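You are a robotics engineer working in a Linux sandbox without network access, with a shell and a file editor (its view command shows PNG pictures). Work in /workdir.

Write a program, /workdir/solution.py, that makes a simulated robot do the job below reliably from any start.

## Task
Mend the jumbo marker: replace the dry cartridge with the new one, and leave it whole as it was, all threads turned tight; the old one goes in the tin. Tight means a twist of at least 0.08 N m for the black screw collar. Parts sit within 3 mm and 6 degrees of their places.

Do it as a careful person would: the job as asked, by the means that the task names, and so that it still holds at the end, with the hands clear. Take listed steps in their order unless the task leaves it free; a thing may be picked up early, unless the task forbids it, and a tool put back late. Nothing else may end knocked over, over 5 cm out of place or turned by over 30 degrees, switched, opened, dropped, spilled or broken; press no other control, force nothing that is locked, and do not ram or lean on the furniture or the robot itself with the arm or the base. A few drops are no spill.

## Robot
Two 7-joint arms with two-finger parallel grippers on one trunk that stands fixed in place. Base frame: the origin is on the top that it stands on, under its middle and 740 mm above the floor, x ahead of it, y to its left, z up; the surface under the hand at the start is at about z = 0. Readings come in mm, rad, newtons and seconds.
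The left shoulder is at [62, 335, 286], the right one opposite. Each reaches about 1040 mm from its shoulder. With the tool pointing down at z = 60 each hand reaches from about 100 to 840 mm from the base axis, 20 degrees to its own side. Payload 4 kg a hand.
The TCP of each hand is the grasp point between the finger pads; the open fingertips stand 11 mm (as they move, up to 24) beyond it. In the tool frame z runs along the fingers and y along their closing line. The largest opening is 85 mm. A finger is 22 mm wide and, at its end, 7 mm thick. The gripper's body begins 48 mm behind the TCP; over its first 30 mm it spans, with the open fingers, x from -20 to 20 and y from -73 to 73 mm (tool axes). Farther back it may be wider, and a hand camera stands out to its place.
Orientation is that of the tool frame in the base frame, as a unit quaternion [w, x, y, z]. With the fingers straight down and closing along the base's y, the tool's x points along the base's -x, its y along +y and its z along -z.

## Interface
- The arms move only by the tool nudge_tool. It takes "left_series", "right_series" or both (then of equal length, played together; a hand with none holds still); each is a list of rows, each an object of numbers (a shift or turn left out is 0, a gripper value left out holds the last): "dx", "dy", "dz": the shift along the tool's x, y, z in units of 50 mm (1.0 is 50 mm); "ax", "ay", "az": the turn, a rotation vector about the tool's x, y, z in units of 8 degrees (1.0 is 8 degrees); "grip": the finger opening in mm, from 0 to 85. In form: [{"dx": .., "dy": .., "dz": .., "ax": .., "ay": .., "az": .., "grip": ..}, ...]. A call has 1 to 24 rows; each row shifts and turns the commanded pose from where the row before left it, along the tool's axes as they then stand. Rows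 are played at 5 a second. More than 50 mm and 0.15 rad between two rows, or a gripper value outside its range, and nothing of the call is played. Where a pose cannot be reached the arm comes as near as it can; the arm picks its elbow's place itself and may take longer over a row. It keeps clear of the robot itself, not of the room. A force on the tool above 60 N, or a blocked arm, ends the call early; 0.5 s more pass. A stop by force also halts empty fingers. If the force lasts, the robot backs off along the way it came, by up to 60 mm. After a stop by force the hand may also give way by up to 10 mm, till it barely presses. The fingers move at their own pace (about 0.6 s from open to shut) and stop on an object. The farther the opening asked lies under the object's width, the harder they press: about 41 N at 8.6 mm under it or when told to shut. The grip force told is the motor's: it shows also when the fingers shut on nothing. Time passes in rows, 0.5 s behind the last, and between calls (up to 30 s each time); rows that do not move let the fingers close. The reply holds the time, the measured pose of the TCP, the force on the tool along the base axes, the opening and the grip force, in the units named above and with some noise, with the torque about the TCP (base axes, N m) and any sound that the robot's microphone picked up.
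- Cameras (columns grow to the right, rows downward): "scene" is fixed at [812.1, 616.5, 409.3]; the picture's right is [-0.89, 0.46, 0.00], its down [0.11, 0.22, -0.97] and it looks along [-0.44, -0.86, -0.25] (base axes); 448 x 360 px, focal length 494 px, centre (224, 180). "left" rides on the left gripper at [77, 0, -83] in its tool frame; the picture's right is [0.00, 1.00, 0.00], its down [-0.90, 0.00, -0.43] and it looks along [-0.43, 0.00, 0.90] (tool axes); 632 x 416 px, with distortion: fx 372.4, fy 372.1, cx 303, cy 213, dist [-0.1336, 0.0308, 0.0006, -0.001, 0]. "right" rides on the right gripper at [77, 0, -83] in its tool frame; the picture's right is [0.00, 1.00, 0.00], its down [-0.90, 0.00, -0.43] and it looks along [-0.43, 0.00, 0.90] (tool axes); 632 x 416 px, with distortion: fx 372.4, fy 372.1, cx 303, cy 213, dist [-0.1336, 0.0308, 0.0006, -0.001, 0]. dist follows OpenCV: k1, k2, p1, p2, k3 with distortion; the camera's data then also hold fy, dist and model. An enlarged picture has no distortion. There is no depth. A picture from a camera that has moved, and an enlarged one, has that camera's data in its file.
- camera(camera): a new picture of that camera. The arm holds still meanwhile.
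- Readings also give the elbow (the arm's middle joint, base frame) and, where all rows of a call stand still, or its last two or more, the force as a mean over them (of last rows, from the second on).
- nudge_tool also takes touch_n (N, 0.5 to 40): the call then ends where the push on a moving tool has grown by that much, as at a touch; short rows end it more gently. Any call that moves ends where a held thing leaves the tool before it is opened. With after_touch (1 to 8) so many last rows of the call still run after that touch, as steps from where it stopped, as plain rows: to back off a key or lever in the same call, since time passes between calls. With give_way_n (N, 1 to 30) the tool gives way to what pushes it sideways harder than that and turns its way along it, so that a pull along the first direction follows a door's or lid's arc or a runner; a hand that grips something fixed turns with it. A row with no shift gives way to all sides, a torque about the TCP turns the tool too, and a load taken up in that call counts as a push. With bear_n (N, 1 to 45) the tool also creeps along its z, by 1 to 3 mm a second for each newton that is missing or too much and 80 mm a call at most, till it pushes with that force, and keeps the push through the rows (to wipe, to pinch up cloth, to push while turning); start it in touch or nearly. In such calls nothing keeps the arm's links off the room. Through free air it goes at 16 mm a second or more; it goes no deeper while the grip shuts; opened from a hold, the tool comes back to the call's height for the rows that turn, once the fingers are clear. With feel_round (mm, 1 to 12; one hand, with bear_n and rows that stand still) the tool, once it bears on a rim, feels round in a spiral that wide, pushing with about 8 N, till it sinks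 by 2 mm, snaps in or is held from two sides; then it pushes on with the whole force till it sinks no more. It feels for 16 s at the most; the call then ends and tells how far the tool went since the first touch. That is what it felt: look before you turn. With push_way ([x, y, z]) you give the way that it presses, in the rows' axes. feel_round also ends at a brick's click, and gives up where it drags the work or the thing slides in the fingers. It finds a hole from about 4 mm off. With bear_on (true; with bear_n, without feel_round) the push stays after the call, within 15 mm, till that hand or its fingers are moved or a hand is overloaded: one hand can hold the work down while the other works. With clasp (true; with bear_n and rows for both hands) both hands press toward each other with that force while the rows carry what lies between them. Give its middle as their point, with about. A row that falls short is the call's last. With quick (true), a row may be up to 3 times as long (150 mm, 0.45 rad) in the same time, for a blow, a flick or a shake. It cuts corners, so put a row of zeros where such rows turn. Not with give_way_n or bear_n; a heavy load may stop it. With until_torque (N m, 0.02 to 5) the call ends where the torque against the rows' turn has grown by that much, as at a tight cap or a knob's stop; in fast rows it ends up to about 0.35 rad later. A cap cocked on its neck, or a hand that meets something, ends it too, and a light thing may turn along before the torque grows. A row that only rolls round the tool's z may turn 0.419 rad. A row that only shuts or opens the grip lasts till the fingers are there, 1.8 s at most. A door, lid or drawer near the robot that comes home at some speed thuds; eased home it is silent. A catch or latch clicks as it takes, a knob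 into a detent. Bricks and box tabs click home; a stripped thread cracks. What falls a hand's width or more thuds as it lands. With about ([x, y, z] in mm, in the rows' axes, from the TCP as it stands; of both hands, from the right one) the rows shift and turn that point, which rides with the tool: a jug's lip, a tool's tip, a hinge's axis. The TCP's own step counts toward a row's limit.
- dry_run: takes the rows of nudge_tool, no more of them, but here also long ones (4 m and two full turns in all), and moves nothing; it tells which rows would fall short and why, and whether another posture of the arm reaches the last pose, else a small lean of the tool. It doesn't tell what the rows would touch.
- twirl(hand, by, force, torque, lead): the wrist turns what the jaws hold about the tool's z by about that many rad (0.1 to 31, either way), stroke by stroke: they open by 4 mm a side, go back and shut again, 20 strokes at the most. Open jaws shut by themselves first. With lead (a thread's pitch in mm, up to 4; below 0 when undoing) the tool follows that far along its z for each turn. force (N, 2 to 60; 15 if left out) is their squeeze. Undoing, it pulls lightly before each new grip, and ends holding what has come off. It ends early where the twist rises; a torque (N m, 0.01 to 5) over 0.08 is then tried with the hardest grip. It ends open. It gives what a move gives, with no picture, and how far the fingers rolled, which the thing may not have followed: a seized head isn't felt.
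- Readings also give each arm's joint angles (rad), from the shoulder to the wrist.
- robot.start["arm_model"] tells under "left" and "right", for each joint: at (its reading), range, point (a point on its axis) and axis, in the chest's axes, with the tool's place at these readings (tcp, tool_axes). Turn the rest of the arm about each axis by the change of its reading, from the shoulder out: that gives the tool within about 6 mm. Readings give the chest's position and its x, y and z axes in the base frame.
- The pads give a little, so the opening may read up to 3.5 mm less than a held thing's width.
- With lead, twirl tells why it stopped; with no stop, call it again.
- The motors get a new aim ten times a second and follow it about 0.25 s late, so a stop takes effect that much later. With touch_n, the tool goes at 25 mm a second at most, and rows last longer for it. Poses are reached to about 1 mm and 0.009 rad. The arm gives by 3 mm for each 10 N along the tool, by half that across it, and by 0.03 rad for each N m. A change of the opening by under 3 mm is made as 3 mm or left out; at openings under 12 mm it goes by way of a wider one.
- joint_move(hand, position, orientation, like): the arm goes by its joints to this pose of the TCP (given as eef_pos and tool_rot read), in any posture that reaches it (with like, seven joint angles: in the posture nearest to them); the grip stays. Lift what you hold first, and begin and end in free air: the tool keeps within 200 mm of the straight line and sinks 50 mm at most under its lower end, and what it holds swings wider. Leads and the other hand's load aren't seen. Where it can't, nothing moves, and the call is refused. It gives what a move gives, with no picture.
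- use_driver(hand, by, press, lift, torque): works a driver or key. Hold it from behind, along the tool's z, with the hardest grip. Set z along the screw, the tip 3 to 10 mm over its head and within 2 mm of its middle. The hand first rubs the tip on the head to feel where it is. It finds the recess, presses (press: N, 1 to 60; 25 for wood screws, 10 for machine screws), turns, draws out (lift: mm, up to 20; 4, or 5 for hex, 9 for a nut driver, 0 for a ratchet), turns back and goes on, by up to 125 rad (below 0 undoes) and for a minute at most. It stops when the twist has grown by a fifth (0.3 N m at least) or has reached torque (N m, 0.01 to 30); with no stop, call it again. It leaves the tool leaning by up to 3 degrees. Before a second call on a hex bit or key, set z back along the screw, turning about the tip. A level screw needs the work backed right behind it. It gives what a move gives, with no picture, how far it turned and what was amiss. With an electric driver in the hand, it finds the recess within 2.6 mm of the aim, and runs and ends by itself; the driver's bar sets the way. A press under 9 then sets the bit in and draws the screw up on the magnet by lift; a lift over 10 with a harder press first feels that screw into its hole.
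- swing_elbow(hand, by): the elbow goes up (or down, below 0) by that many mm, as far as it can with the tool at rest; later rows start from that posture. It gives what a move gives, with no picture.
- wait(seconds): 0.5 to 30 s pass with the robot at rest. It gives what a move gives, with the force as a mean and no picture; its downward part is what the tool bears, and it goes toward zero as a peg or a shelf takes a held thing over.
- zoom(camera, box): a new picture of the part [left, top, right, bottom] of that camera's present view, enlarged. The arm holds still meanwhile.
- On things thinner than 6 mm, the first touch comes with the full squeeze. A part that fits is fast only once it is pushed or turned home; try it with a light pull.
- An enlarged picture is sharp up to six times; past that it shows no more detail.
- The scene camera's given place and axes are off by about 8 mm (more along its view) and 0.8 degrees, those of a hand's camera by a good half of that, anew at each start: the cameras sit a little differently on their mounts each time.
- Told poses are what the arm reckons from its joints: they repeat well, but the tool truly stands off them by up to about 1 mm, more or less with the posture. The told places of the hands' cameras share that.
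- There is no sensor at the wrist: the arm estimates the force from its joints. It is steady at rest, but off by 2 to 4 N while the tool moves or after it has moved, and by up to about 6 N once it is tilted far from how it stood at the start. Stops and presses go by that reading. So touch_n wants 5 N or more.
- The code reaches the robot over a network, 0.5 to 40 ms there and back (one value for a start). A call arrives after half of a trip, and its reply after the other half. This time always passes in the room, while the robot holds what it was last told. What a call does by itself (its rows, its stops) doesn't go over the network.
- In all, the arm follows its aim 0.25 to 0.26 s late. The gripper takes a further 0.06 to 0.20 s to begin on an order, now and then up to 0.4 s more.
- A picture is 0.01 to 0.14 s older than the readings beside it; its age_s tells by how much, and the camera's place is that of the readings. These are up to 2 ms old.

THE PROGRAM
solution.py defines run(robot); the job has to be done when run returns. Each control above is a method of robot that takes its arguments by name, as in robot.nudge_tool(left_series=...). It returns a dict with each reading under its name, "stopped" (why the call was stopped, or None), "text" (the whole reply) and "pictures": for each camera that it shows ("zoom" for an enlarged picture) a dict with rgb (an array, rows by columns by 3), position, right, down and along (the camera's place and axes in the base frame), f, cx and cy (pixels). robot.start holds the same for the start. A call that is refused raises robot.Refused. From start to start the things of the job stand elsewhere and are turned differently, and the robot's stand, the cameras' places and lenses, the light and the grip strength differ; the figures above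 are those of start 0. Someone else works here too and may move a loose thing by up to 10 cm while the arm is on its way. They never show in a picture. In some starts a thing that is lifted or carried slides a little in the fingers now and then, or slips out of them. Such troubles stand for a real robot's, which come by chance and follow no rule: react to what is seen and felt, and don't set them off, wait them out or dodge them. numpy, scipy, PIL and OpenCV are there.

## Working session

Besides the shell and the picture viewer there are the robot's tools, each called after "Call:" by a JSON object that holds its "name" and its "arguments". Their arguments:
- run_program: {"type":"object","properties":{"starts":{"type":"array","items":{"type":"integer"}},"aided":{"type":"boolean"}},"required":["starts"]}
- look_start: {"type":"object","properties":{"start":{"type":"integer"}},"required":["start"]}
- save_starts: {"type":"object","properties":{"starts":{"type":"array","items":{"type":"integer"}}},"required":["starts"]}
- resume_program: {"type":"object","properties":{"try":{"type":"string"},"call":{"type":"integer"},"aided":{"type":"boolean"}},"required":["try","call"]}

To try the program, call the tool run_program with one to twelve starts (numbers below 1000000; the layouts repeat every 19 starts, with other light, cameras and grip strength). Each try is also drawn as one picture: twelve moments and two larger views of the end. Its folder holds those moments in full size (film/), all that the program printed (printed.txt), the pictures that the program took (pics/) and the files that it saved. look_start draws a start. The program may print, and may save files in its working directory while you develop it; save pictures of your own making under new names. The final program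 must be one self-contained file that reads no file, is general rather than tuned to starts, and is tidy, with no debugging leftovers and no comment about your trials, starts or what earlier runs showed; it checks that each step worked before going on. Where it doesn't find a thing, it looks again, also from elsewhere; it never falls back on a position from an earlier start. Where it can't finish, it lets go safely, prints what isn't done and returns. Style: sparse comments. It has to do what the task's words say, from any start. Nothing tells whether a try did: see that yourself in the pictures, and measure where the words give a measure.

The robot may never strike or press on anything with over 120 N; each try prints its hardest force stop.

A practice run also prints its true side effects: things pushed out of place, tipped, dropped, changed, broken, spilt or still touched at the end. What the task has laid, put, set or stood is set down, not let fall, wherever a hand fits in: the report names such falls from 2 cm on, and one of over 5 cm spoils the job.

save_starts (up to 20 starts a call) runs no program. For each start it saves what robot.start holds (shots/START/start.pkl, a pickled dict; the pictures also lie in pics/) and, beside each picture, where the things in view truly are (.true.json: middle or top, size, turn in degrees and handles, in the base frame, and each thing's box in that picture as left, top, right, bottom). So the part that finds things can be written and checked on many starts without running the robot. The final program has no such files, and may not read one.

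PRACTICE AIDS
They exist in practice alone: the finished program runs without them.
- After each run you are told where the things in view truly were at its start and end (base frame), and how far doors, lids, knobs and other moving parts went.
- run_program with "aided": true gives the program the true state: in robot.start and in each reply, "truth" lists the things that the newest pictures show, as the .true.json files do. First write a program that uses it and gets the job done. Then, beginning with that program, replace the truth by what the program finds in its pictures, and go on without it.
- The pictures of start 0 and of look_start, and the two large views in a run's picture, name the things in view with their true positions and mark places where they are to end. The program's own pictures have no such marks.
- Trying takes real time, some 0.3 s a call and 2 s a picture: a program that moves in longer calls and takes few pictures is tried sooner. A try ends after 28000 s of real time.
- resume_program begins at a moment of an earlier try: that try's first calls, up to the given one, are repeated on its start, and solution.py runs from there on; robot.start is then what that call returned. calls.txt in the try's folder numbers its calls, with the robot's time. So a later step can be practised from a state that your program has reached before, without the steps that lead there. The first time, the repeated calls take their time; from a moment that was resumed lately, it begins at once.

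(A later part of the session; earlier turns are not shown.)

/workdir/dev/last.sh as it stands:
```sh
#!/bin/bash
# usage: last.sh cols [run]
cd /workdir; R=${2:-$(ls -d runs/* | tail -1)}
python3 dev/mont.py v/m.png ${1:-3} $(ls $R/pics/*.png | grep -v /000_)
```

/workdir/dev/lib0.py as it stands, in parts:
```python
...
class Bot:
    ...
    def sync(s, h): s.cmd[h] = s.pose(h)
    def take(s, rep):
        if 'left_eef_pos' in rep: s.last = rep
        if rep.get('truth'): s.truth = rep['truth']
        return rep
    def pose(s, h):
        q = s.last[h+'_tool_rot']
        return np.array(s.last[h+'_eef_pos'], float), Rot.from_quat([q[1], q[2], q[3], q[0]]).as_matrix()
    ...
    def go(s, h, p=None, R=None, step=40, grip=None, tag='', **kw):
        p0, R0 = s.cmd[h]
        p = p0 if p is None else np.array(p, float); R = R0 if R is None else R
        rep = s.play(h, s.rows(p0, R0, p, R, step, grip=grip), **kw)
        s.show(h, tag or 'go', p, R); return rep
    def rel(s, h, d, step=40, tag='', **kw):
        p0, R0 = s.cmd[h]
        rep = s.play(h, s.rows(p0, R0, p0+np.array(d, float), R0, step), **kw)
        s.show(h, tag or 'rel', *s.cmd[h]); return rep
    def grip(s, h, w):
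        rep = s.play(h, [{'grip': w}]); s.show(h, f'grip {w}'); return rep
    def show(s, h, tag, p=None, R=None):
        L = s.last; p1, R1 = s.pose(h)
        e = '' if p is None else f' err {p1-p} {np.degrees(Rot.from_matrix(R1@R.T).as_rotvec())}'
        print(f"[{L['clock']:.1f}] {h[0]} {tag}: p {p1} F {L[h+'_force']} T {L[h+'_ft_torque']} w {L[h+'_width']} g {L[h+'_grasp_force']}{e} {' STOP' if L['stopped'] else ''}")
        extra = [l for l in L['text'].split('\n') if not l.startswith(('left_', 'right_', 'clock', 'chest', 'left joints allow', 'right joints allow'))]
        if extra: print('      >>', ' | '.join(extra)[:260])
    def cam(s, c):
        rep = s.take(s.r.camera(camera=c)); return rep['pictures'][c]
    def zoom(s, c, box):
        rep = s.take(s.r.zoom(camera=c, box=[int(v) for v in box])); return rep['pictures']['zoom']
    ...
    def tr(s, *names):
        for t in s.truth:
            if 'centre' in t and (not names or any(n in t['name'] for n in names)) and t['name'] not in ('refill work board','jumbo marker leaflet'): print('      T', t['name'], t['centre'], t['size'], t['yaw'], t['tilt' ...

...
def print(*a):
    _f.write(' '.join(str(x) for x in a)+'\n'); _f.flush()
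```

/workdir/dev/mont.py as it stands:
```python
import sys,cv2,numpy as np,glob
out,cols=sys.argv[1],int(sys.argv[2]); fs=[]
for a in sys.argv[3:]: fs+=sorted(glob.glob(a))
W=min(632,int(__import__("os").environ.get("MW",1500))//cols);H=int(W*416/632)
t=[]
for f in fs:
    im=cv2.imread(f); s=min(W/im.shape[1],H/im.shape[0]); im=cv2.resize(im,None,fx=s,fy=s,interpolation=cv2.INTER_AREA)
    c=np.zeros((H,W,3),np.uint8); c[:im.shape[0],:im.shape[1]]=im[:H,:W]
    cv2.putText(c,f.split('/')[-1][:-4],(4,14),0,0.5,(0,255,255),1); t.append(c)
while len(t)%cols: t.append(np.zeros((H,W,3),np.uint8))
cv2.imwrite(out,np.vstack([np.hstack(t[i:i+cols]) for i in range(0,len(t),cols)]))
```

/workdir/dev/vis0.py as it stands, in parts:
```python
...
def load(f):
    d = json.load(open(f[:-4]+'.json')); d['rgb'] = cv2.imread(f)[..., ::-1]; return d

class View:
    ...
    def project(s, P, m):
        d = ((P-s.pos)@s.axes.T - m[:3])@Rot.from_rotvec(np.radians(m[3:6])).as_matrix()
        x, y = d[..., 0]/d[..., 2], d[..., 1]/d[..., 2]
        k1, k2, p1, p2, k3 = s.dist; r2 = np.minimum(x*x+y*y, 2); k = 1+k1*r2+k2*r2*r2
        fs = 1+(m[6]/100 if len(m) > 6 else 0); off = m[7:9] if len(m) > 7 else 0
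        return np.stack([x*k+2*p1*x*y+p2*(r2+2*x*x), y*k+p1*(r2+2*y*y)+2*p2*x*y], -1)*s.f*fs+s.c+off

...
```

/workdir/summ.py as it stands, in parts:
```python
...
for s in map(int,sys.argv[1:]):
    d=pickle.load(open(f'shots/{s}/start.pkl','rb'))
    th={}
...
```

View /workdir/v/m.png

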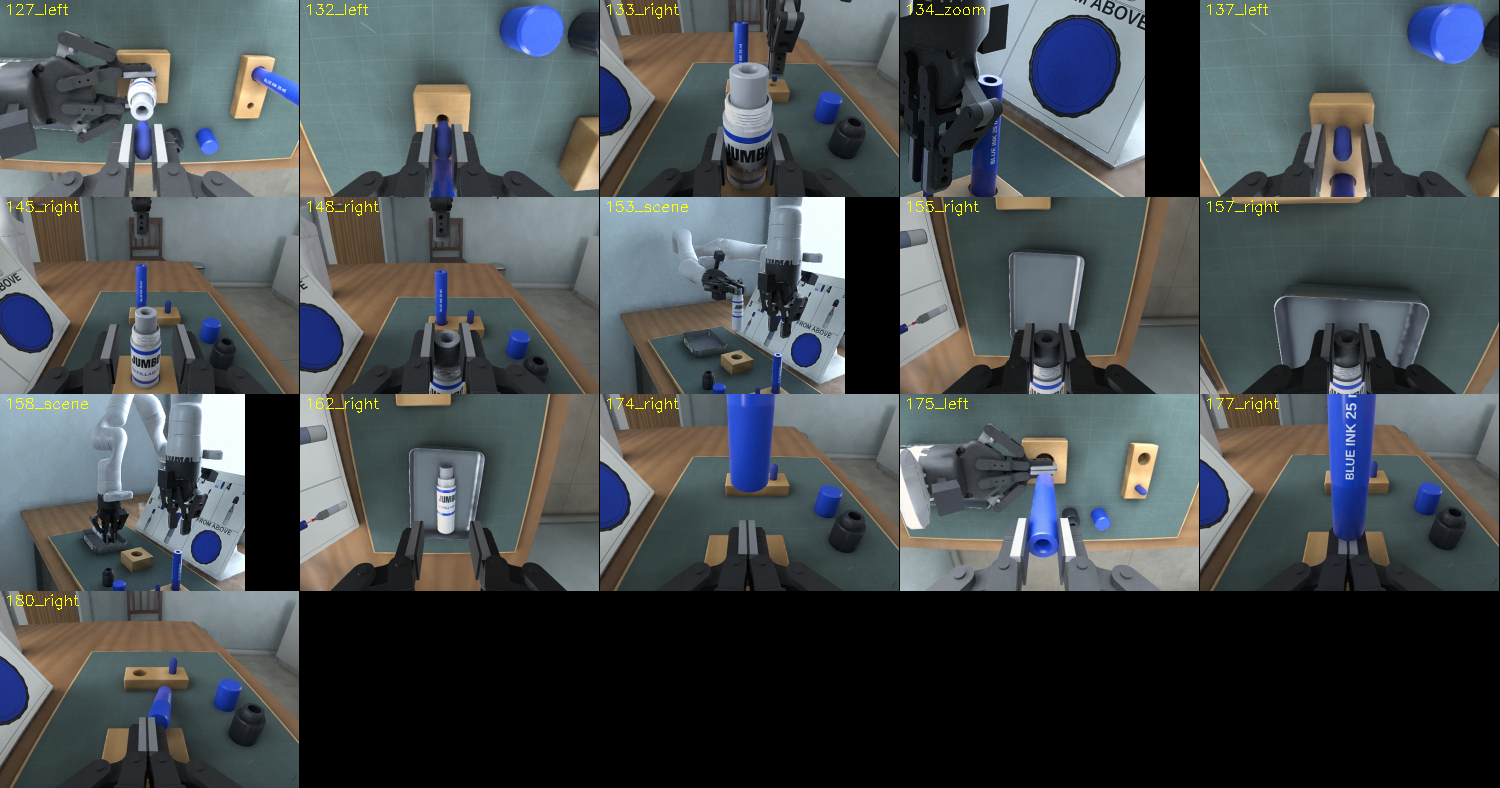

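```bash
cd /workdir; cat > dev/t1.py <<'EOF'
import sys,pickle; sys.path.insert(0,'dev')
from vis0 import *
ims=[]
for s in (0,2,12,5,17):
    d=pickle.load(open(f'shots/{s}/start.pkl','rb'))
    v=View(d['pictures']['right'])
    xs,ys=np.meshgrid(np.arange(300,1900,5.),np.arange(-1200,300,5.),indexing='ij')
    P=np.stack([xs,ys,np.full_like(xs,-740)],-1); U=v.project(P,np.zeros(6)).astype(np.float32)
    im=cv2.remap(v.rgb.astype(np.uint8),U[...,0],U[...,1],1)[...,::-1].copy()
    for y in range(-1000,300,200):
        cv2.line(im,((y+1200)//5,0),((y+1200)//5,20),(0,0,255)); cv2.putText(im,str(y),((y+1200)//5-16,32),0,0.3,(0,255,255))
    ims.append(im)
cv2.imwrite('v/m.png',np.hstack(ims))
EOF
python3 dev/t1.py; ls runs/009_start0/film; grep -n "25[0-9]\." runs/009_start0/calls.txt
```

```text
00_176s.png
01_194s.png
02_194s.png
03_204s.png
04_218s.png
05_232s.png
06_232s.png
07_241s.png
08_246s.png
09_260s.png
10_260s.png
11_270s.png
136:136 250.0 s nudge_tool
137:137 250.1 s camera
138:138 254.2 s nudge_tool
139:139 255.6 s nudge_tool
140:140 256.9 s nudge_tool
141:141 258.2 s nudge_tool
142:142 259.5 s nudge_tool
```

View /workdir/v/m.png

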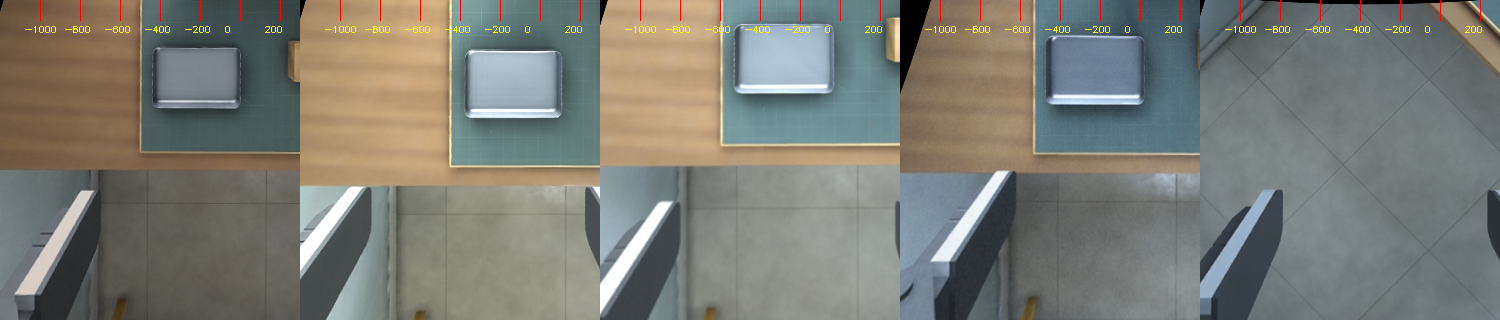

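```bash
cd /workdir; cat > dev/kin0.py <<'EOF'
import sys,pickle; sys.path.insert(0,'dev')
from vis0 import *
UP=np.array([0,0,1.])
def frame(az, tilt=0.0):
    a, t = np.radians(az), np.radians(tilt)
    u = np.array([np.cos(a), np.sin(a), 0]); z = u*np.sin(t) - UP*np.cos(t); x = -u*np.cos(t) - UP*np.sin(t)
    return np.column_stack([x, np.cross(z, x), z])
def side(az, down): return frame(az+180, -(90-down))
class Arm:
    def __init__(s,st,h):
        m=st['arm_model'][h]; o=np.array(st['chest position'])
        s.at=np.array(m['at']); s.rng=np.array(m['range']); s.pt=np.array(m['point'])+o; s.ax=np.array(m['axis']); s.tcp=np.array(m['tcp'])+o; s.R=np.array(m['tool_axes']).T
    def fk(s,q):
        R=np.eye(3); t=np.zeros(3); P=[]; A=[]
        for i in range(7):
            P.append(R@s.pt[i]+t); A.append(R@s.ax[i])
            r=Rot.from_rotvec(s.ax[i]*(q[i]-s.at[i])).as_matrix()
            t=t+R@(s.pt[i]-r@s.pt[i]); R=R@r
        return R@s.tcp+t,R@s.R,np.array(P),np.array(A)
    def ik(s,p,R,elbow,q0):
        def res(q):
            p1,R1,P,A=s.fk(q); return np.r_[p1-p,200*Rot.from_matrix(R1@R.T).as_rotvec(),0.02*(P[3]-elbow)]
        r=least_squares(res,q0); q=(r.x+np.pi)%(2*np.pi)-np.pi
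        return q,np.abs(r.fun[:6]).max(),s.fk(q)[2]
if __name__=='__main__':
  for st,M,yaw in ((0,[430,0,0],0),(5,[430,50,0],0),(12,[430,-50,0],0),(2,[480,0,0],0),(17,[375,49,0],-45)):
    d=pickle.load(open(f'shots/{st}/start.pkl','rb')); a=Arm(d,'right'); M=np.array(M,float)
    print(st,'start q',a.at, 'left',np.array(d['arm_model']['left']['at']))
    if st==0: print(a.fk(np.array([-0.677, 1.695, -1.033, 1.976, -0.733, 0.33, 2.702]))[0])
    Rh=side(90+yaw,8)
    for back in (8,120):
      for out in (0,150):
        p=M+[0,0,70]-back*Rh[:,2]; W=p-310*Rh[:,2]
        q,e,P=a.ik(p,Rh,W+[0,-out,330],np.array([0,1.2,0,1.9,-1.5,1.2,1.5]))
        print('   ',back,out,q,round(e,1),'elbow',P[3].round(),'wrist',P[5].round())
EOF
python3 dev/kin0.py
cat > dev/e8.py <<'EOF'
def run(robot):
    b = Bot(robot); M = np.array([430., 0, 0])
    print(b.last['right_joint angles'], b.last['right_elbow'], b.last['left_joint angles'], b.last['left_elbow'])
    b.cam('scene')
EOF
cat dev/lib0.py dev/e8.py > solution.py
```

```text
0 start q [-0.21  0.2  -0.7   1.42  0.13  1.56  2.67] left [ 0.45  0.01 -0.07  1.59  0.    1.54  2.62]
[430.9   -7.86  71.33]
    8 0 [ 0.05  1.23  0.02  2.   -1.63  1.45 -3.06] 0.0 elbow [ 456. -314.  428.] wrist [ 430. -314.  114.]
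    8 150 [-0.28  1.31 -0.42  1.99 -1.46  1.02 -3.07] 0.0 elbow [ 448. -447.  399.] wrist [ 430. -314.  114.]
    120 0 [-0.24  1.18  0.02  1.98 -1.33  1.44 -3.11] 0.0 elbow [ 437. -428.  444.] wrist [ 430. -425.  130.]
    120 150 [-0.55  1.25 -0.39  1.97 -1.13  1.07  3.03] 0.0 elbow [ 397. -543.  420.] wrist [ 430. -425.  130.]
5 start q [ 0.03  0.37 -0.66  1.45  0.23  1.4   2.45] left [-0.19  0.21 -0.67  1.51  0.13  1.47  2.66]
    8 0 [ 0.19  1.23  0.02  1.98 -1.76  1.46 -3.08] 0.0 elbow [ 450. -261.  428.] wrist [ 430. -264.  114.]
    8 150 [-0.15  1.31 -0.42  1.97 -1.6   1.02 -3.03] 0.0 elbow [ 460. -395.  399.] wrist [ 430. -264.  114.]
    120 0 [-0.11  1.19  0.02  2.01 -1.46  1.44 -3.08] 0.0 elbow [ 447. -378.  444.] wrist [ 430. -375.  130.]
    120 150 [-0.43  1.26 -0.41  2.   -1.28  1.03  3.11] 0.0 elbow [ 420. -503.  417.] wrist [ 430. -375.  130.]
12 start q [-0.58  0.61 -1.35  1.44  0.59  1.55  2.41] left [ 0.67  0.14  0.04  1.4  -0.01  1.6   2.51]
    8 0 [-0.08  1.23  0.02  1.99 -1.49  1.44 -3.06] 0.0 elbow [ 454. -367.  428.] wrist [ 430. -364.  114.]
    8 150 [-0.41  1.3  -0.41  1.98 -1.31  1.02 -3.13] 0.0 elbow [ 430. -495.  400.] wrist [ 430. -364.  114.]
    120 0 [-0.36  1.18  0.02  1.93 -1.2   1.46  3.13] 0.0 elbow [ 423. -473.  444.] wrist [ 430. -475.  130.]
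    120 150 [-0.65  1.25 -0.37  1.92 -0.99  1.13  2.95] 0.0 elbow [ 373. -576.  422.] wrist [ 430. -475.  130.]
2 start q [-0.56  0.53 -1.22  1.41  0.49  1.53  2.51] left [ 0.04  0.32 -0.58  1.47  0.17  1.4   2.52]
    8 0 [ 0.05  1.23  0.02  1.84 -1.6   1.45  3.06] 0.0 elbow [ 456. -316.  428.] wrist [ 480. -314.  114.]
    8 150 [-0.26  1.3  -0.42  1.83 -1.38  1.04  3.03] 0.0 elbow [ 449. -440.  401.] wrist [ 480. -314.  114.]
    120 0 [-0.21  1.19  0.02  1.82 -1.34  1.48  3.02] 0.0 elbow [ 441. -417.  442.] wrist [ 480. -425.  130.]
    120 150 [-0.5   1.26 -0.4   1.81 -1.1   1.12  2.89] 0.0 elbow [ 407. -528.  418.] wrist [ 480. -425.  130.]
17 start q [ 0.76  0.59  1.25  1.64 -0.58  1.33 -2.56] left [ 0.35  0.03 -0.19  1.5   0.01  1.61  2.6 ]
    8 0 [1.05 1.49 0.02 2.51 2.81 2.25 2.87] 0.1 elbow [273.  31. 321.] wrist [ 153. -173.  114.]
    8 150 [ 0.71  1.55 -0.32  2.5  -3.11  2.32 -2.8 ] 0.1 elbow [383. -60. 296.] wrist [ 153. -173.  115.]
    120 0 [1.41 1.93 0.02 2.76 1.86 2.49 1.8 ] 0.2 elbow [129.  58. 138.] wrist [  74. -251.  130.]
    120 150 [ 0.71  2.09 -0.42  2.75 -1.91  2.91 -1.51] 0.1 elbow [342. -94.  81.] wrist [  75. -252.  130.]
```

Call:
{"name": "resume_program", "arguments": {"try": "009_start0", "call": 138}}

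```text
start 0: the program ran to its end; ended at 254 s after 1 calls; force stops 0; side effects: jumbo barrel tipped; jumbo barrel was pushed out of place; picture: runs/010_start0/film.png
truly, at the start (base frame, mm): cartridge middle [424.0, 170.0, 69.0], turned 90.0 degrees; black screw collar middle [430.0, 0.0, 122.0], turned 90.0 degrees; jumbo marker cap middle [430.0, 0.0, 150.0], turned 90.0 degrees; tin top [460.0, -210.0, 13.0], turned 90.0 degrees; tin middle [460.0, -210.0, 23.0], turned 90.0 degrees; jumbo marker barrel middle [430.0, 0.0, 63.0], turned 90.0 degrees; jumbo marker leaflet middle [184.0, -44.0, 133.0], turned 92.0 degrees; refill work board middle [460.0, 0.0, 22.0], turned 90.0 degrees
truly, at the end (base frame, mm): cartridge middle [424.0, 170.0, 69.0], turned 90.0 degrees; felt nib middle [477.0, 170.0, 37.0], turned -89.0 degrees; black screw collar middle [545.0, 51.0, 30.0], turned 161.0 degrees; jumbo marker cap middle [545.0, 110.0, 27.0], turned 90.0 degrees; dry cartridge middle [461.0, -178.0, 28.0], turned -178.0 degrees; tin top [457.0, -174.0, 13.0], turned 87.0 degrees; jumbo marker barrel middle [461.0, -189.0, 28.0], turned -179.0 degrees; tin middle [457.0, -174.0, 23.0], turned 87.0 degrees; refill work board middle [460.0, 0.0, 22.0], turned 90.0 degrees; jumbo marker leaflet middle [184.0, -44.0, 133.0], turned 92.0 degrees
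```

```bash
cd /workdir; R=$(ls -d runs/* | tail -1); cat $R/log.txt
```

```text
[-0.873, 1.307, -0.962, 2.033, -0.635, 0.621, 2.456] [314.1, -645.9, 399.9] [0.059, 0.375, -0.48, 1.82, 0.208, 0.991, 2.512] [211.0, 327.0, 678.3]
```

```bash
cd /workdir; cat > dev/e9.py <<'EOF'
def quat(R):
    q=Rot.from_matrix(R).as_quat(); return [float(q[3]),*map(float,q[:3])]
def run(robot):
    b = Bot(robot)
    T = {t['name']: t for t in b.truth if 'centre' in t}
    M = np.array(T['jumbo marker cap']['centre'])*[1,1,0.]; yaw=T['jumbo marker cap']['yaw']-90
    az = 90 if yaw==0 else 105
    Rh = side(az, 8); u = Rh[:,2]
    def st(): print('   ', b.last['right_joint angles'], b.last['right_elbow'])
    try:
        b.take(robot.joint_move(hand='right', position=list(map(float,M+[0,0,300]-u*130)), orientation=quat(Rh), like=[-0.2,0.7,0,1.8,1.6,-1.0,0]))
    except robot.Refused as e:
        print('refused',e); return
    b.sync('right'); b.show('right','jm'); st()
    b.go('right', M+[0,0,70]-u*90, Rh, grip=50); st()
    b.go('right', M+[0,0,70]-u*8, Rh, step=20); st(); b.cam('scene'); b.cam('right')
    b.go('right', M+[0,0,70]-u*70, Rh, step=20); st()
    R0=side(az,0)
    b.go('right', M+[0,0,190]-u*70, R0); st()
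    b.go('right', M+[0,0,190]-u*13, R0); st()
    tin=np.array(T['tin']['centre'])*[1,1,0.] if 'tin' in T else np.array([247,-120,0.])
    b.go('right', tin+[0,0,200], frame(yaw-90)); st()
    b.go('right', tin+[0,0,60], frame(yaw-90)); st();  b.cam('scene')
    b.go('right', tin+[0,0,200], frame(yaw-90)); st()
    b.go('right', M+[0,0,170]-u*90, Rh); st()
    b.go('right', M+[0,0,70]-u*90, Rh); st()
    b.go('right', M+[0,0,70]-u*8, Rh, step=20); st()
EOF
cat dev/lib0.py dev/e9.py > solution.py
```

```text
(no output)
```

Call:
{"name": "run_program", "arguments": {"starts": [0,17], "aided": true}}

```text
start 0: the program ran to its end; ended at 29 s after 15 calls; force stops 0; side effects: none; picture: runs/011_start0/film.png
truly, at the start (base frame, mm): cartridge middle [424.0, 170.0, 69.0], turned 90.0 degrees; black screw collar middle [430.0, 0.0, 122.0], turned 90.0 degrees; jumbo marker cap middle [430.0, 0.0, 150.0], turned 90.0 degrees; tin top [460.0, -210.0, 13.0], turned 90.0 degrees; tin middle [460.0, -210.0, 23.0], turned 90.0 degrees; jumbo marker barrel middle [430.0, 0.0, 63.0], turned 90.0 degrees; jumbo marker leaflet middle [184.0, -44.0, 133.0], turned 92.0 degrees; refill work board middle [460.0, 0.0, 22.0], turned 90.0 degrees
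truly, at the end (base frame, mm): cartridge middle [424.0, 170.0, 69.0], turned 90.0 degrees; black screw collar middle [430.0, 0.0, 122.0], turned 90.0 degrees; jumbo marker cap middle [430.0, 0.0, 150.0], turned 90.0 degrees; tin top [457.0, -173.0, 13.0], turned 87.0 degrees; jumbo marker barrel middle [430.0, 0.0, 63.0], turned 90.0 degrees; refill work board middle [460.0, 0.0, 22.0], turned 90.0 degrees; tin middle [457.0, -173.0, 23.0], turned 87.0 degrees; jumbo marker leaflet middle [184.0, -44.0, 133.0], turned 92.0 degrees

start 17: the program ran to its end; ended at 36 s after 15 calls; force stops 0; side effects: none; picture: runs/011_start17/film.png
truly, at the start (base frame, mm): cartridge middle [491.0, 174.0, 69.0], turned 45.0 degrees; black screw collar middle [375.0, 49.0, 122.0], turned 45.0 degrees; jumbo marker cap middle [375.0, 49.0, 150.0], turned 45.0 degrees; tin top [247.0, -120.0, 13.0], turned 45.0 degrees; jumbo marker leaflet middle [273.0, 299.0, 133.0], turned 43.0 degrees; jumbo marker barrel middle [375.0, 49.0, 63.0], turned 45.0 degrees; tin middle [247.0, -120.0, 23.0], turned 45.0 degrees; refill work board middle [396.0, 28.0, 22.0], turned 45.0 degrees
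truly, at the end (base frame, mm): cartridge middle [491.0, 174.0, 69.0], turned 45.0 degrees; black screw collar middle [375.0, 49.0, 122.0], turned 45.0 degrees; jumbo marker cap middle [375.0, 49.0, 150.0], turned 45.0 degrees; tin top [247.0, -120.0, 13.0], turned 45.0 degrees; jumbo marker barrel middle [375.0, 49.0, 63.0], turned 45.0 degrees; refill work board middle [396.0, 28.0, 22.0], turned 45.0 degrees; tin middle [247.0, -120.0, 23.0], turned 45.0 degrees; jumbo marker leaflet middle [273.0, 299.0, 133.0], turned 43.0 degrees
```

```bash
cd /workdir; for R in $(ls -d runs/* | tail -2); do cat $R/log.txt | sed -e 's/ F \[.* err/ err/' | cut -c1-200; done; python3 dev/mont.py v/m.png 4 $(ls runs/011*/pics/*.png | grep -v /000_)
```

```text
[10.3] r jm: p [ 429.6 -128.6  318.6] F [2.2, -3.8, -4.0] T [0.85, -0.11, 0.11] w 85.3 g 0.0 
    [-0.372, 0.59, -0.129, 2.047, 1.906, -1.513, -0.508] [276.0, -420.0, 636.1]
[12.2] r go: p [430.5 -88.5  81.8] err [ 0.5   0.62 -0.73] [ 0.2  -0.11  0.12] 
    [-0.291, 1.213, -0.152, 1.986, 1.803, -1.285, 0.021] [436.0, -447.9, 434.1]
[13.7] r go: p [430.5  -6.9  70.7] err [ 0.5   1.02 -0.41] [0.2  0.01 0.11] 
    [-0.147, 1.26, -0.244, 1.984, 1.611, -1.196, 0.082] [455.0, -394.0, 415.8]
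[15.1] r go: p [430.3 -69.3  79.5] err [ 0.3   0.02 -0.24] [ 0.09 -0.11  0.01] 
    [-0.25, 1.222, -0.164, 1.993, 1.751, -1.271, 0.042] [441.0, -432.8, 431.0]
[16.4] r go: p [430.6 -69.7 199.8] err [ 0.6  -0.38  0.06] [ 0. -0.  0.] 
    [-0.314, 1.025, -0.248, 2.073, 1.768, -1.374, -0.096] [399.1, -445.9, 505.9]
[17.3] r go: p [430.3 -13.  191.7] err [ 0.3  -0.13 -0.11] [0.06 0.06 0.06] 
    [-0.201, 1.059, -0.297, 2.072, 1.634, -1.318, -0.045] [418.1, -407.9, 493.1]
[20.5] r go: p [ 461.1 -209.9  199.3] err [ 1.1  0.1 -0.7] [0.32 0.   0.16] 
    [0.496, 0.375, 0.284, 1.773, 3.014, -1.009, -1.73] [199.9, -261.0, 677.0]
[21.9] r go: p [ 460.2 -210.    59. ] err [ 0.2  0.  -1. ] [0.16 0.16 0.16] 
    [0.578, 0.641, 0.419, 1.944, 2.717, -0.646, -1.456] [275.1, -196.9, 621.9]
[23.2] r go: p [ 460.3 -210.5  199.3] err [ 0.3 -0.5 -0.7] [0.32 0.   0.08] 
    [0.679, 0.396, 0.541, 1.784, 2.901, -1.026, -1.614] [193.1, -231.1, 673.0]
[26.1] r go: p [431.2 -89.1 182.7] err [1.2  0.02 0.17] [-0.02 -0.23  0.02] 
    [-0.157, 0.929, 0.028, 2.087, 1.756, -1.477, -0.117] [391.9, -388.1, 538.1]
[27.2] r go: p [430.8 -89.1  81.7] err [ 0.8   0.02 -0.83] [ 0.14 -0.17  0.07] 
    [-0.155, 1.199, 0.03, 1.991, 1.73, -1.452, 0.058] [447.1, -395.9, 437.9]
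[28.7] r go: p [430.6  -7.4  70.3] err [ 0.6   0.52 -0.81] [-0.09 -0.17  0.07] 
    [-0.012, 1.232, -0.068, 1.991, 1.543, -1.367, 0.086] [456.9, -340.0, 426.0]
[13.6] r jm: p [408.2 -74.8 318.5] F [0.4, -0.2, 0.1] T [0.01, -0.13, -0.04] w 85.0 g 0.1 
    [-0.222, 0.658, -0.18, 1.894, 1.991, -1.557, -0.593] [308.9, -392.1, 620.0]
[15.5] r go: p [397.8 -37.5  82.3] err [-0.27 -0.41 -0.23] [-0.02 -0.15  0.17] 
    [-0.126, 1.213, -0.161, 1.857, 1.932, -1.316, -0.122] [449.9, -385.1, 433.9]
[17.0] r go: p [376.6  41.5  71.3] err [-0.45  0.15  0.19] [-0.04 -0.05  0.04] 
    [0.009, 1.251, -0.241, 1.887, 1.763, -1.208, -0.054] [459.1, -332.1, 419.1]
[18.4] r go: p [393.5 -18.1  79.8] err [ 0.56 -0.14  0.06] [-0.08 -0.12 -0.13] 
    [-0.094, 1.22, -0.18, 1.869, 1.89, -1.286, -0.106] [452.0, -372.1, 431.9]
[20.0] r go: p [392.9 -18.4 199.5] err [-0.04 -0.44 -0.24] [ 0.   0.  -0.3] 
    [-0.145, 1.037, -0.244, 1.944, 1.881, -1.419, -0.225] [417.1, -386.9, 501.0]
[21.1] r go: p [378.4  36.7 191.8] err [ 0.07  0.13 -0.01] [ 0.   0.  -0.3] 
    [-0.049, 1.066, -0.304, 1.967, 1.766, -1.333, -0.173] [427.1, -354.0, 490.8]
[26.0] r go: p [ 247.2 -120.4  199.5] err [ 0.2 -0.4 -0.5] [0.17 0.19 0.28] 
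    [1.646, 0.093, 0.887, 2.182, 3.042, -0.902, -3.051] [63.9, -285.9, 704.1]
[27.3] r go: p [ 247.  -120.7   59.3] err [ 0.  -0.7 -0.7] [0.02 0.26 0.28] 
    [1.344, 0.503, 0.675, 2.388, 2.393, -0.464, -2.388] [112.9, -129.9, 651.9]
[28.7] r go: p [ 246.7 -120.4  200.1] err [-0.3 -0.4  0.1] [0.38 0.28 0.28] 
    [2.073, 0.22, 1.463, 2.19, 2.859, -0.946, -2.798] [22.1, -239.2, 695.1]
[32.9] r go: p [397.7 -37.2 182.4] err [-0.37 -0.11 -0.13] [ 0.23  0.16 -0.03] 
    [0.264, 0.988, 0.394, 1.958, 1.751, -1.801, -0.161] [402.0, -244.0, 516.2]
[34.0] r go: p [397.7 -37.1  81.9] err [-0.37 -0.01 -0.63] [ 0.4   0.23 -0.1 ] 
    [0.188, 1.222, 0.276, 1.869, 1.731, -1.703, -0.023] [450.0, -261.0, 428.1]
[35.5] r go: p [376.2  40.6  70.3] err [-0.85 -0.75 -0.81] [0.05 0.19 0.01] 
    [0.335, 1.237, 0.204, 1.899, 1.564, -1.625, -0.016] [438.1, -205.1, 421.9]
```

```bash
cd /workdir; python3 - <<'EOF'
s=open('dev/lib0.py').read()
s=s.replace("    def grip(s, h, w):","""    def fine(s, h, p, R, **kw):
        s.go(h, p, R, **kw)
        for i in range(2):
            p1, R1 = s.pose(h)
            if np.abs(p1-p).max() < 0.5: break
            s.cmd[h] = (s.cmd[h][0] + 0.8*(p1-p), s.cmd[h][1])
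            s.go(h, p, R, tag='trim')
    def grip(s, h, w):""")
open('dev/lib0.py','w').write(s)
EOF
cat > dev/e10.py <<'EOF'
def run(robot):
    b = Bot(robot)
    M = np.array([430., -1.2, 0]); R=frame(0); H=M+[46,170.3,0]; C=M+[-6,170.3,0]
    b.go('left', H+[0,-40,200], frame(90))
    b.go('left', H+[0,0,200], frame(180))
    b.fine('left', H+[0,0,75], frame(180), step=25)
    b.go('left', H+[0,0,45], frame(180), step=3, touch_n=5)
    b.grip('left', 25)
    b.go('left', H+[0,0,200], frame(180))
    b.go('left', C+[0,0,200], frame(90))
    b.go('left', M+[0,0,200], frame(0), grip=35)
    b.fine('left', M+[0,0,138], R, step=20); b.cam('right')
    b.grip('left', 0)
    for i in range(8): b.rel('left', [0,0,3])
    b.tr('dry','barrel')
    b.rel('left', [0,0,100], step=15); b.cam('right'); b.zoom('right',[230,40,380,200]); b.cam('left'); b.show('right','state')
    b.go('left', [350,120,260], frame(90))
    b.go('left', [350,120,140], frame(90))
    b.go('left', [350,120,120], frame(90), step=3, touch_n=5)
    b.grip('left', 35)
    b.go('left', [350,120,220], frame(90))
    b.go('left', C+[0,0,220], R)
    b.fine('left', C+[0,0,133], R, step=20)
    b.grip('left', 0)
    b.rel('left', [0,0,30], step=5)
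    b.go('left', C+[0,0,255], R)
    b.go('left', M+[0,0,255], R)
    b.fine('left', M+[0,0,239], R); b.cam('right'); b.cam('left'); b.tr('cart','barrel')
    b.go('left', M+[0,0,130], R, step=5, touch_n=6); b.cam('right'); b.tr('cart','barrel')
    for i in range(8): b.rel('left', [0,0,-2])
    b.cam('right'); b.tr('cart','barrel')
    b.rel('left', [0,0,8])
    b.grip('left', 35); b.go('left', M+[0,0,200], R); b.cam('right'); b.tr('cart','barrel')
    b.go('left', C+[0,0,200], frame(90), grip=25)
    b.go('left', H+[0,0,200], frame(180))
    b.fine('left', H+[0,0,58], frame(180), step=25)
    b.grip('left', 10)
    b.go('left', H+[0,0,200], frame(180), step=20)
    b.go('left', C+[0,0,200], frame(90))
    b.go('left', M+[0,0,200], R)
    b.fine('left', M+[0,0,173], R); b.cam('right'); b.cam('left'); b.tr('cart','nib')
    b.go('left', M+[0,0,150], R, step=2, touch_n=6); b.cam('right'); b.tr('cart','nib')
    b.grip('left', 30); b.go('left', M+[0,0,200], R, grip=45); b.cam('right'); b.tr('cart','nib','collar')
    K=np.array([545.5,50,0])
    b.go('left', K+[0,0,200], frame(60))
    b.fine('left', K+[0,0,34], frame(60))
    b.grip('left', 0)
    b.go('left', K+[0,0,200], frame(60))
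    b.go('left', M+[0,0,200], frame(180))
    b.fine('left', M+[0,0,186], frame(180)); b.cam('right'); b.cam('left'); b.tr('collar')
    b.go('left', M+[0,0,120], frame(180), step=3, touch_n=6); b.cam('right'); b.tr('collar','barrel')
EOF
cat dev/lib0.py dev/e10.py > solution.py
```

```text
(no output)
```

Call:
{"name": "resume_program", "arguments": {"try": "007_start0", "call": 104, "aided": true}}

```text
start 0: the program ran to its end; ended at 318 s after 91 calls; force stops 1, the hardest at 73 N; side effects: jumbo barrel is still touched; jumbo collar is still touched; picture: runs/012_start0/film.png
truly, at the start (base frame, mm): cartridge middle [424.0, 170.0, 69.0], turned 90.0 degrees; black screw collar middle [430.0, 0.0, 122.0], turned 90.0 degrees; jumbo marker cap middle [430.0, 0.0, 150.0], turned 90.0 degrees; tin top [460.0, -210.0, 13.0], turned 90.0 degrees; tin middle [460.0, -210.0, 23.0], turned 90.0 degrees; jumbo marker barrel middle [430.0, 0.0, 63.0], turned 90.0 degrees; jumbo marker leaflet middle [184.0, -44.0, 133.0], turned 92.0 degrees; refill work board middle [460.0, 0.0, 22.0], turned 90.0 degrees
truly, at the end (base frame, mm): cartridge middle [413.0, -10.0, 155.0], turned 85.0 degrees; felt nib middle [513.0, -29.0, 15.0], turned -31.0 degrees; black screw collar middle [438.0, 2.0, 167.0], turned -77.0 degrees; jumbo marker cap middle [540.0, 109.0, 27.0], turned 90.0 degrees; dry cartridge middle [345.0, 120.0, 65.0], turned -168.0 degrees; tin top [451.0, -173.0, 13.0], turned 86.0 degrees; jumbo marker barrel middle [423.0, -2.0, 64.0], turned 90.0 degrees; refill work board middle [455.0, -1.0, 22.0], turned 90.0 degrees; tin middle [451.0, -173.0, 23.0], turned 86.0 degrees; jumbo marker leaflet middle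 [184.0, -44.0, 133.0], turned 92.0 degrees
```

```bash
cd /workdir; R=$(ls -d runs/* | tail -1); cat $R/log.txt | grep -v -e "l trim" -e "stopped in row" | awk '!/l go/ || /STOP/' | sed -e 's/ T \[[^]]*\]//' -e 's/err.*\] //' | cut -c1-110; tail -1 $R/calls.txt; dev/last.sh 5
```

```text
[223.1] l go: p [476.2 170.   56.9] F [-0.7, -0.4, 0.3] w 12.0 g 18.9  STOP
[224.0] l grip 25: p [476.2 170.1  56.8] F [-0.4, -0.4, -0.3] w 24.8 g 0.1 
[236.0] l grip 0: p [430.8  -1.6 138.1] F [1.0, 0.2, 0.1] w 19.9 g 40.8 
[236.7] l rel: p [430.3  -1.3 139.4] F [1.5, -0.2, -4.0] w 19.9 g 40.0 
[237.4] l rel: p [430.   -1.  141.2] F [1.2, -0.9, -7.4] w 19.9 g 40.5 
[238.1] l rel: p [430.   -0.8 143. ] F [1.0, -1.4, -10.8] w 19.9 g 40.9 
[238.8] l rel: p [430.4  -0.6 147. ] F [0.4, -0.9, -11.5] w 19.9 g 40.9 
[239.5] l rel: p [430.2  -0.6 148.5] F [0.9, -1.8, -14.9] w 19.9 g 40.3 
[240.2] l rel: p [430.4  -0.7 151. ] F [0.1, -1.3, -15.8] w 19.9 g 40.9 
[241.8] l rel: p [430.5  -1.  158.9] F [-1.8, -0.3, -15.5] w 19.9 g 41.0 
[242.5] l rel: p [430.8  -1.3 161.9] F [-2.5, 0.1, -15.4] w 19.9 g 40.3 
      T dry cartridge [430.0, -1.0, 95.0] [20.0, 20.0, 112.0] 91.0 0 [39.0, 152.0]
      T jumbo marker barrel [430.0, 0.0, 71.0] [30.0, 30.0, 100.0] 91.0 1 [21.0, 121.0]
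[244.4] l rel: p [430.9  -3.2 268.4] F [0.1, -0.9, -1.3] w 19.9 g 40.5 
[244.4] r state: p [430.2  -8.3  71. ] F [2.2, -4.2, -1.7] w 29.6 g 41.2 
[250.7] l go: p [351.1 119.6 135. ] F [0.0, -1.2, -1.4] w 19.5 g 40.6  STOP
[253.0] l grip 35: p [350.1 120.3 135.1] F [-0.5, -0.7, -1.4] w 35.7 g 0.0 
[261.2] l grip 0: p [423.5 169.1 132.4] F [-0.4, 0.0, -0.2] w 19.9 g 40.9 
[263.0] l rel: p [423.7 168.9 163.2] F [0.5, -1.0, -1.6] w 19.9 g 41.0 
      T cartridge [431.0, -1.0, 176.0] [20.0, 20.0, 112.0] 90.0 1 [119.0, 232.0]
      T dry cartridge [350.0, 120.0, 65.0] [20.0, 20.0, 112.0] -168.0 0 [9.0, 121.0]
      T jumbo marker barrel [430.0, -1.0, 63.0] [30.0, 30.0, 100.0] 90.0 0 [13.0, 113.0]
[269.4] l go: p [429.8  -1.8 226.9] F [0.2, 0.4, -2.3] w 19.9 g 40.8  STOP
      T cartridge [430.0, -1.0, 164.0] [20.0, 20.0, 112.0] 90.0 1 [108.0, 220.0]
      T dry cartridge [350.0, 120.0, 65.0] [20.0, 20.0, 112.0] -168.0 0 [9.0, 121.0]
      T jumbo marker barrel [430.0, 0.0, 64.0] [30.0, 30.0, 100.0] 91.0 0 [14.0, 114.0]
[270.2] l rel: p [429.9  -1.6 226.6] F [0.1, 0.4, -0.7] w 19.9 g 40.3 
[270.9] l rel: p [430.   -1.8 226.7] F [-0.3, 1.0, 3.3] w 19.9 g 40.8 
[271.6] l rel: p [430.1  -2.  226.6] F [-0.8, 1.7, 6.7] w 19.9 g 40.5 
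[272.3] l rel: p [430.7  -1.7 225.4] F [-0.7, 1.4, 8.5] w 19.9 g 40.7 
[273.0] l rel: p [430.9  -2.1 223.7] F [-0.9, 1.4, 8.9] w 19.9 g 41.3 
[273.7] l rel: p [430.4  -2.2 222. ] F [-0.5, 1.6, 9.0] w 19.9 g 40.7 
[274.4] l rel: p [430.4  -2.2 220. ] F [-0.6, 1.7, 9.2] w 19.9 g 40.5 
[275.1] l rel: p [430.3  -2.2 218.1] F [-0.8, 1.6, 9.1] w 19.9 g 40.7 
      T cartridge [431.0, -2.0, 155.0] [20.0, 20.0, 112.0] 90.0 1 [99.0, 211.0]
      T dry cartridge [350.0, 120.0, 65.0] [20.0, 20.0, 112.0] -168.0 0 [9.0, 121.0]
      T jumbo marker barrel [430.0, -1.0, 63.0] [30.0, 30.0, 100.0] 90.0 0 [13.0, 113.0]
[275.9] l rel: p [429.9  -1.6 218.6] F [0.5, 0.0, -3.0] w 19.9 g 40.9 
[276.8] l grip 35: p [430.2  -1.6 220.5] F [0.3, 0.8, -0.1] w 34.9 g 0.0 
      T cartridge [430.0, -1.0, 155.0] [20.0, 20.0, 112.0] 90.0 1 [98.0, 211.0]
      T dry cartridge [350.0, 120.0, 65.0] [20.0, 20.0, 112.0] -168.0 0 [9.0, 121.0]
      T jumbo marker barrel [430.0, -1.0, 63.0] [30.0, 30.0, 100.0] 90.0 0 [13.0, 113.0]
[287.8] l grip 10: p [476.3 169.3  58.3] F [-0.2, 0.7, 2.0] w 12.0 g 16.8 
      T cartridge [424.0, -13.0, 154.0] [20.0, 20.0, 112.0] 86.0 13 [97.0, 212.0]
      T felt nib [441.0, 2.0, 168.0] [12.0, 12.0, 36.0] 92.0 4 [150.0, 187.0]
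      T dry cartridge [349.0, 121.0, 65.0] [20.0, 20.0, 112.0] -168.0 0 [9.0, 121.0]
[299.9] l go: p [440.3   1.9 188.5] F [0.7, 0.5, 0.4] w 12.0 g 19.1  STOP
      T cartridge [423.0, -13.0, 154.0] [20.0, 20.0, 112.0] 86.0 13 [97.0, 212.0]
      T felt nib [441.0, 1.0, 167.0] [12.0, 12.0, 36.0] 92.0 4 [149.0, 186.0]
      T dry cartridge [349.0, 121.0, 65.0] [20.0, 20.0, 112.0] -168.0 0 [9.0, 121.0]
[301.0] l grip 30: p [440.8   3.8 188.3] F [3.5, 3.4, 0.4] w 29.6 g 0.0 
      >> stops so far: 1, the hardest at 73 N
      >> stops so far: 1, the hardest at 73 N
      T cartridge [420.0, -9.0, 155.0] [20.0, 20.0, 112.0] 86.0 11 [97.0, 212.0]
      T felt nib [516.0, -28.0, 15.0] [12.0, 12.0, 36.0] -32.0 90 [7.0, 24.0]
      T black screw collar [544.0, 51.0, 30.0] [33.0, 33.0, 41.0] 161.0 0 [9.0, 50.0]
      T dry cartridge [349.0, 121.0, 65.0] [20.0, 20.0, 112.0] -168.0 0 [9.0, 121.0]
      >> stops so far: 1, the hardest at 73 N
      >> stops so far: 1, the hardest at 73 N
      >> stops so far: 1, the hardest at 73 N
[308.5] l grip 0: p [545.8  50.4  34.3] F [-0.9, -0.3, -0.2] w 32.3 g 40.9 
      >> stops so far: 1, the hardest at 73 N
      >> stops so far: 1, the hardest at 73 N
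      >> stops so far: 1, the hardest at 73 N
      >> stops so far: 1, the hardest at 73 N
      >> stops so far: 1, the hardest at 73 N
      >> stops so far: 1, the hardest at 73 N
      T black screw collar [434.0, 1.0, 183.0] [33.0, 33.0, 41.0] -77.0 1 [162.0, 204.0]
[318.5] l go: p [437.    1.6 171.9] F [0.7, -1.7, -0.1] w 31.9 g 40.4  STOP
      T black screw collar [438.0, 2.0, 167.0] [33.0, 33.0, 41.0] -77.0 2 [146.0, 188.0]
      T jumbo marker barrel [423.0, -2.0, 64.0] [30.0, 30.0, 100.0] 90.0 3 [13.0, 115.0]
195 318.5 s camera
```

View /workdir/v/m.png

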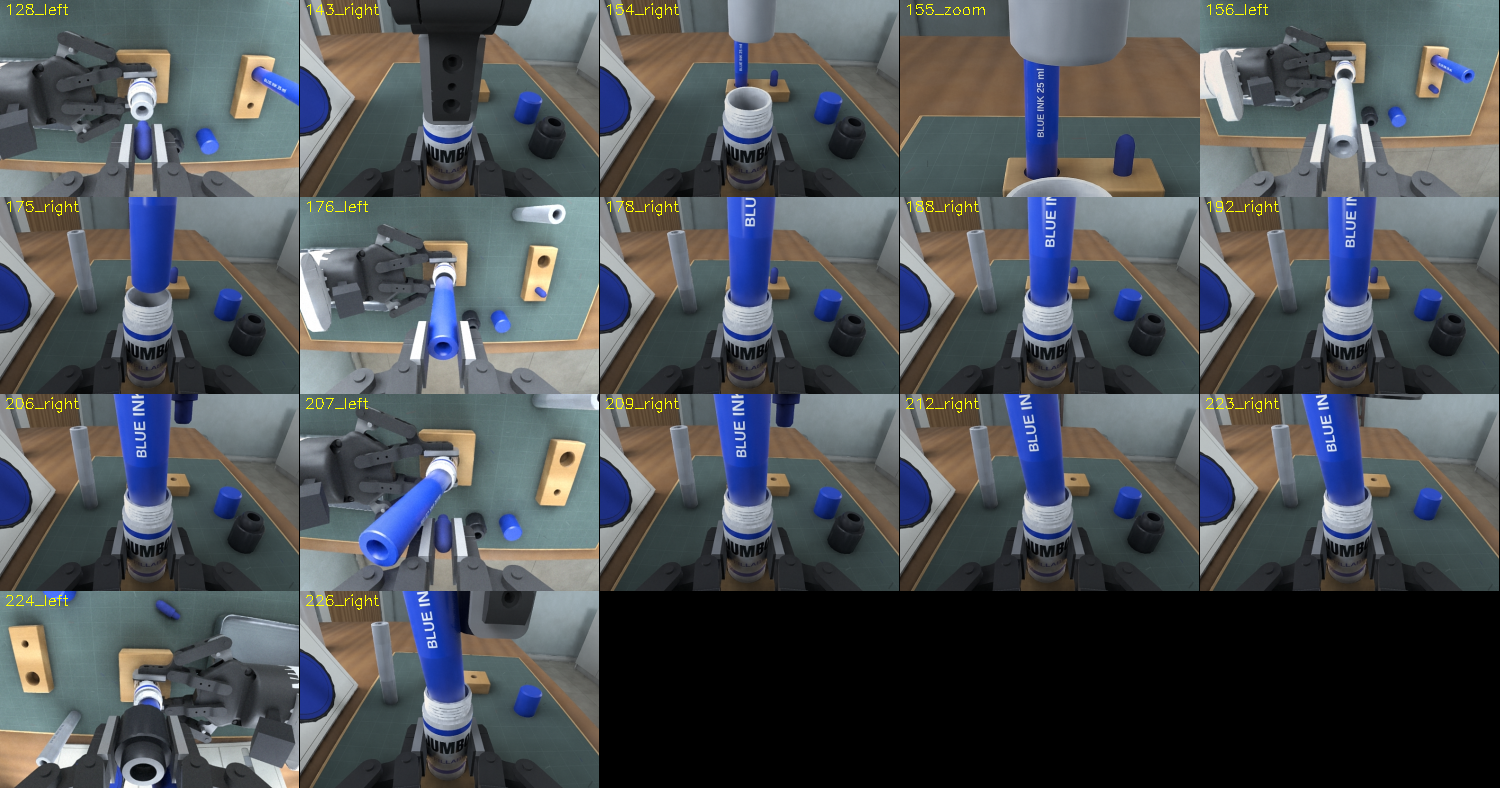

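```bash
cd /workdir; grep -n " 275.1 s" runs/012_start0/calls.txt; cat > dev/e11.py <<'EOF'
def run(robot):
    b = Bot(robot)
    M = np.array([430., -1.2, 0]); R=frame(0); H=M+[46,170.3,0]; C=M+[-6,170.3,0]
    b.cmd['left']=(M+[0,0,215],R)
    b.go('left', M+[0,0,170], R, step=5); b.tr('cart','barrel')
    b.go('left', M+[0,0,125], R, step=5, touch_n=20); b.cam('right'); b.tr('cart','barrel')
    b.grip('left', 35); b.fine('left', M+[0,0,200], R); b.cam('right'); b.tr('cart','barrel')
    b.go('left', C+[0,0,200], frame(90), grip=25)
    b.go('left', H+[0,0,200], frame(180))
    b.fine('left', H+[0,0,58], frame(180), step=25)
    b.grip('left', 10)
    b.go('left', H+[0,0,200], frame(180), step=20)
    b.go('left', C+[0,0,200], frame(90))
    b.go('left', M+[0,0,200], R)
    b.fine('left', M+[0,0,173], R); b.cam('right'); b.cam('left'); b.tr('cart','nib')
    b.go('left', M+[0,0,150], R, step=2, touch_n=6); b.cam('right'); b.tr('cart','nib')
    b.grip('left', 30); b.go('left', M+[0,0,200], R, grip=45); b.cam('right'); b.tr('cart','nib','collar')
    K=np.array([545.5,50,0])
    b.go('left', K+[0,0,200], frame(60))
    b.fine('left', K+[0,0,34], frame(60))
    b.grip('left', 0)
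    b.go('left', K+[0,0,200], frame(60))
    b.go('left', M+[0,0,200], frame(180))
    b.fine('left', M+[0,0,186], frame(180)); b.cam('right'); b.cam('left'); b.tr('collar')
    b.go('left', M+[0,0,120], frame(180), step=3, touch_n=6); b.cam('right'); b.tr('collar','barrel')
EOF
cat dev/lib0.py dev/e11.py > solution.py
```

```text
158:158 275.1 s nudge_tool
```

Call:
{"name": "resume_program", "arguments": {"try": "012_start0", "call": 158, "aided": true}}

```text
start 0: the program ran to its end; ended at 327 s after 40 calls; force stops 0; side effects: jumbo barrel is still touched; jumbo collar is still touched; picture: runs/013_start0/film.png
truly, at the start (base frame, mm): cartridge middle [424.0, 170.0, 69.0], turned 90.0 degrees; black screw collar middle [430.0, 0.0, 122.0], turned 90.0 degrees; jumbo marker cap middle [430.0, 0.0, 150.0], turned 90.0 degrees; tin top [460.0, -210.0, 13.0], turned 90.0 degrees; tin middle [460.0, -210.0, 23.0], turned 90.0 degrees; jumbo marker barrel middle [430.0, 0.0, 63.0], turned 90.0 degrees; jumbo marker leaflet middle [184.0, -44.0, 133.0], turned 92.0 degrees; refill work board middle [460.0, 0.0, 22.0], turned 90.0 degrees
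truly, at the end (base frame, mm): cartridge middle [430.0, -1.0, 75.0], turned 90.0 degrees; felt nib middle [431.0, -1.0, 139.0], turned 104.0 degrees; black screw collar middle [430.0, -1.0, 128.0], turned -78.0 degrees; jumbo marker cap middle [545.0, 110.0, 27.0], turned 90.0 degrees; dry cartridge middle [350.0, 119.0, 65.0], turned -179.0 degrees; tin top [457.0, -174.0, 13.0], turned 87.0 degrees; jumbo marker barrel middle [430.0, -1.0, 63.0], turned 91.0 degrees; refill work board middle [460.0, 0.0, 22.0], turned 90.0 degrees; tin middle [457.0, -174.0, 23.0], turned 87.0 degrees; jumbo marker leaflet middle [184.0, -44.0, 133.0], turned 92.0 degrees
```

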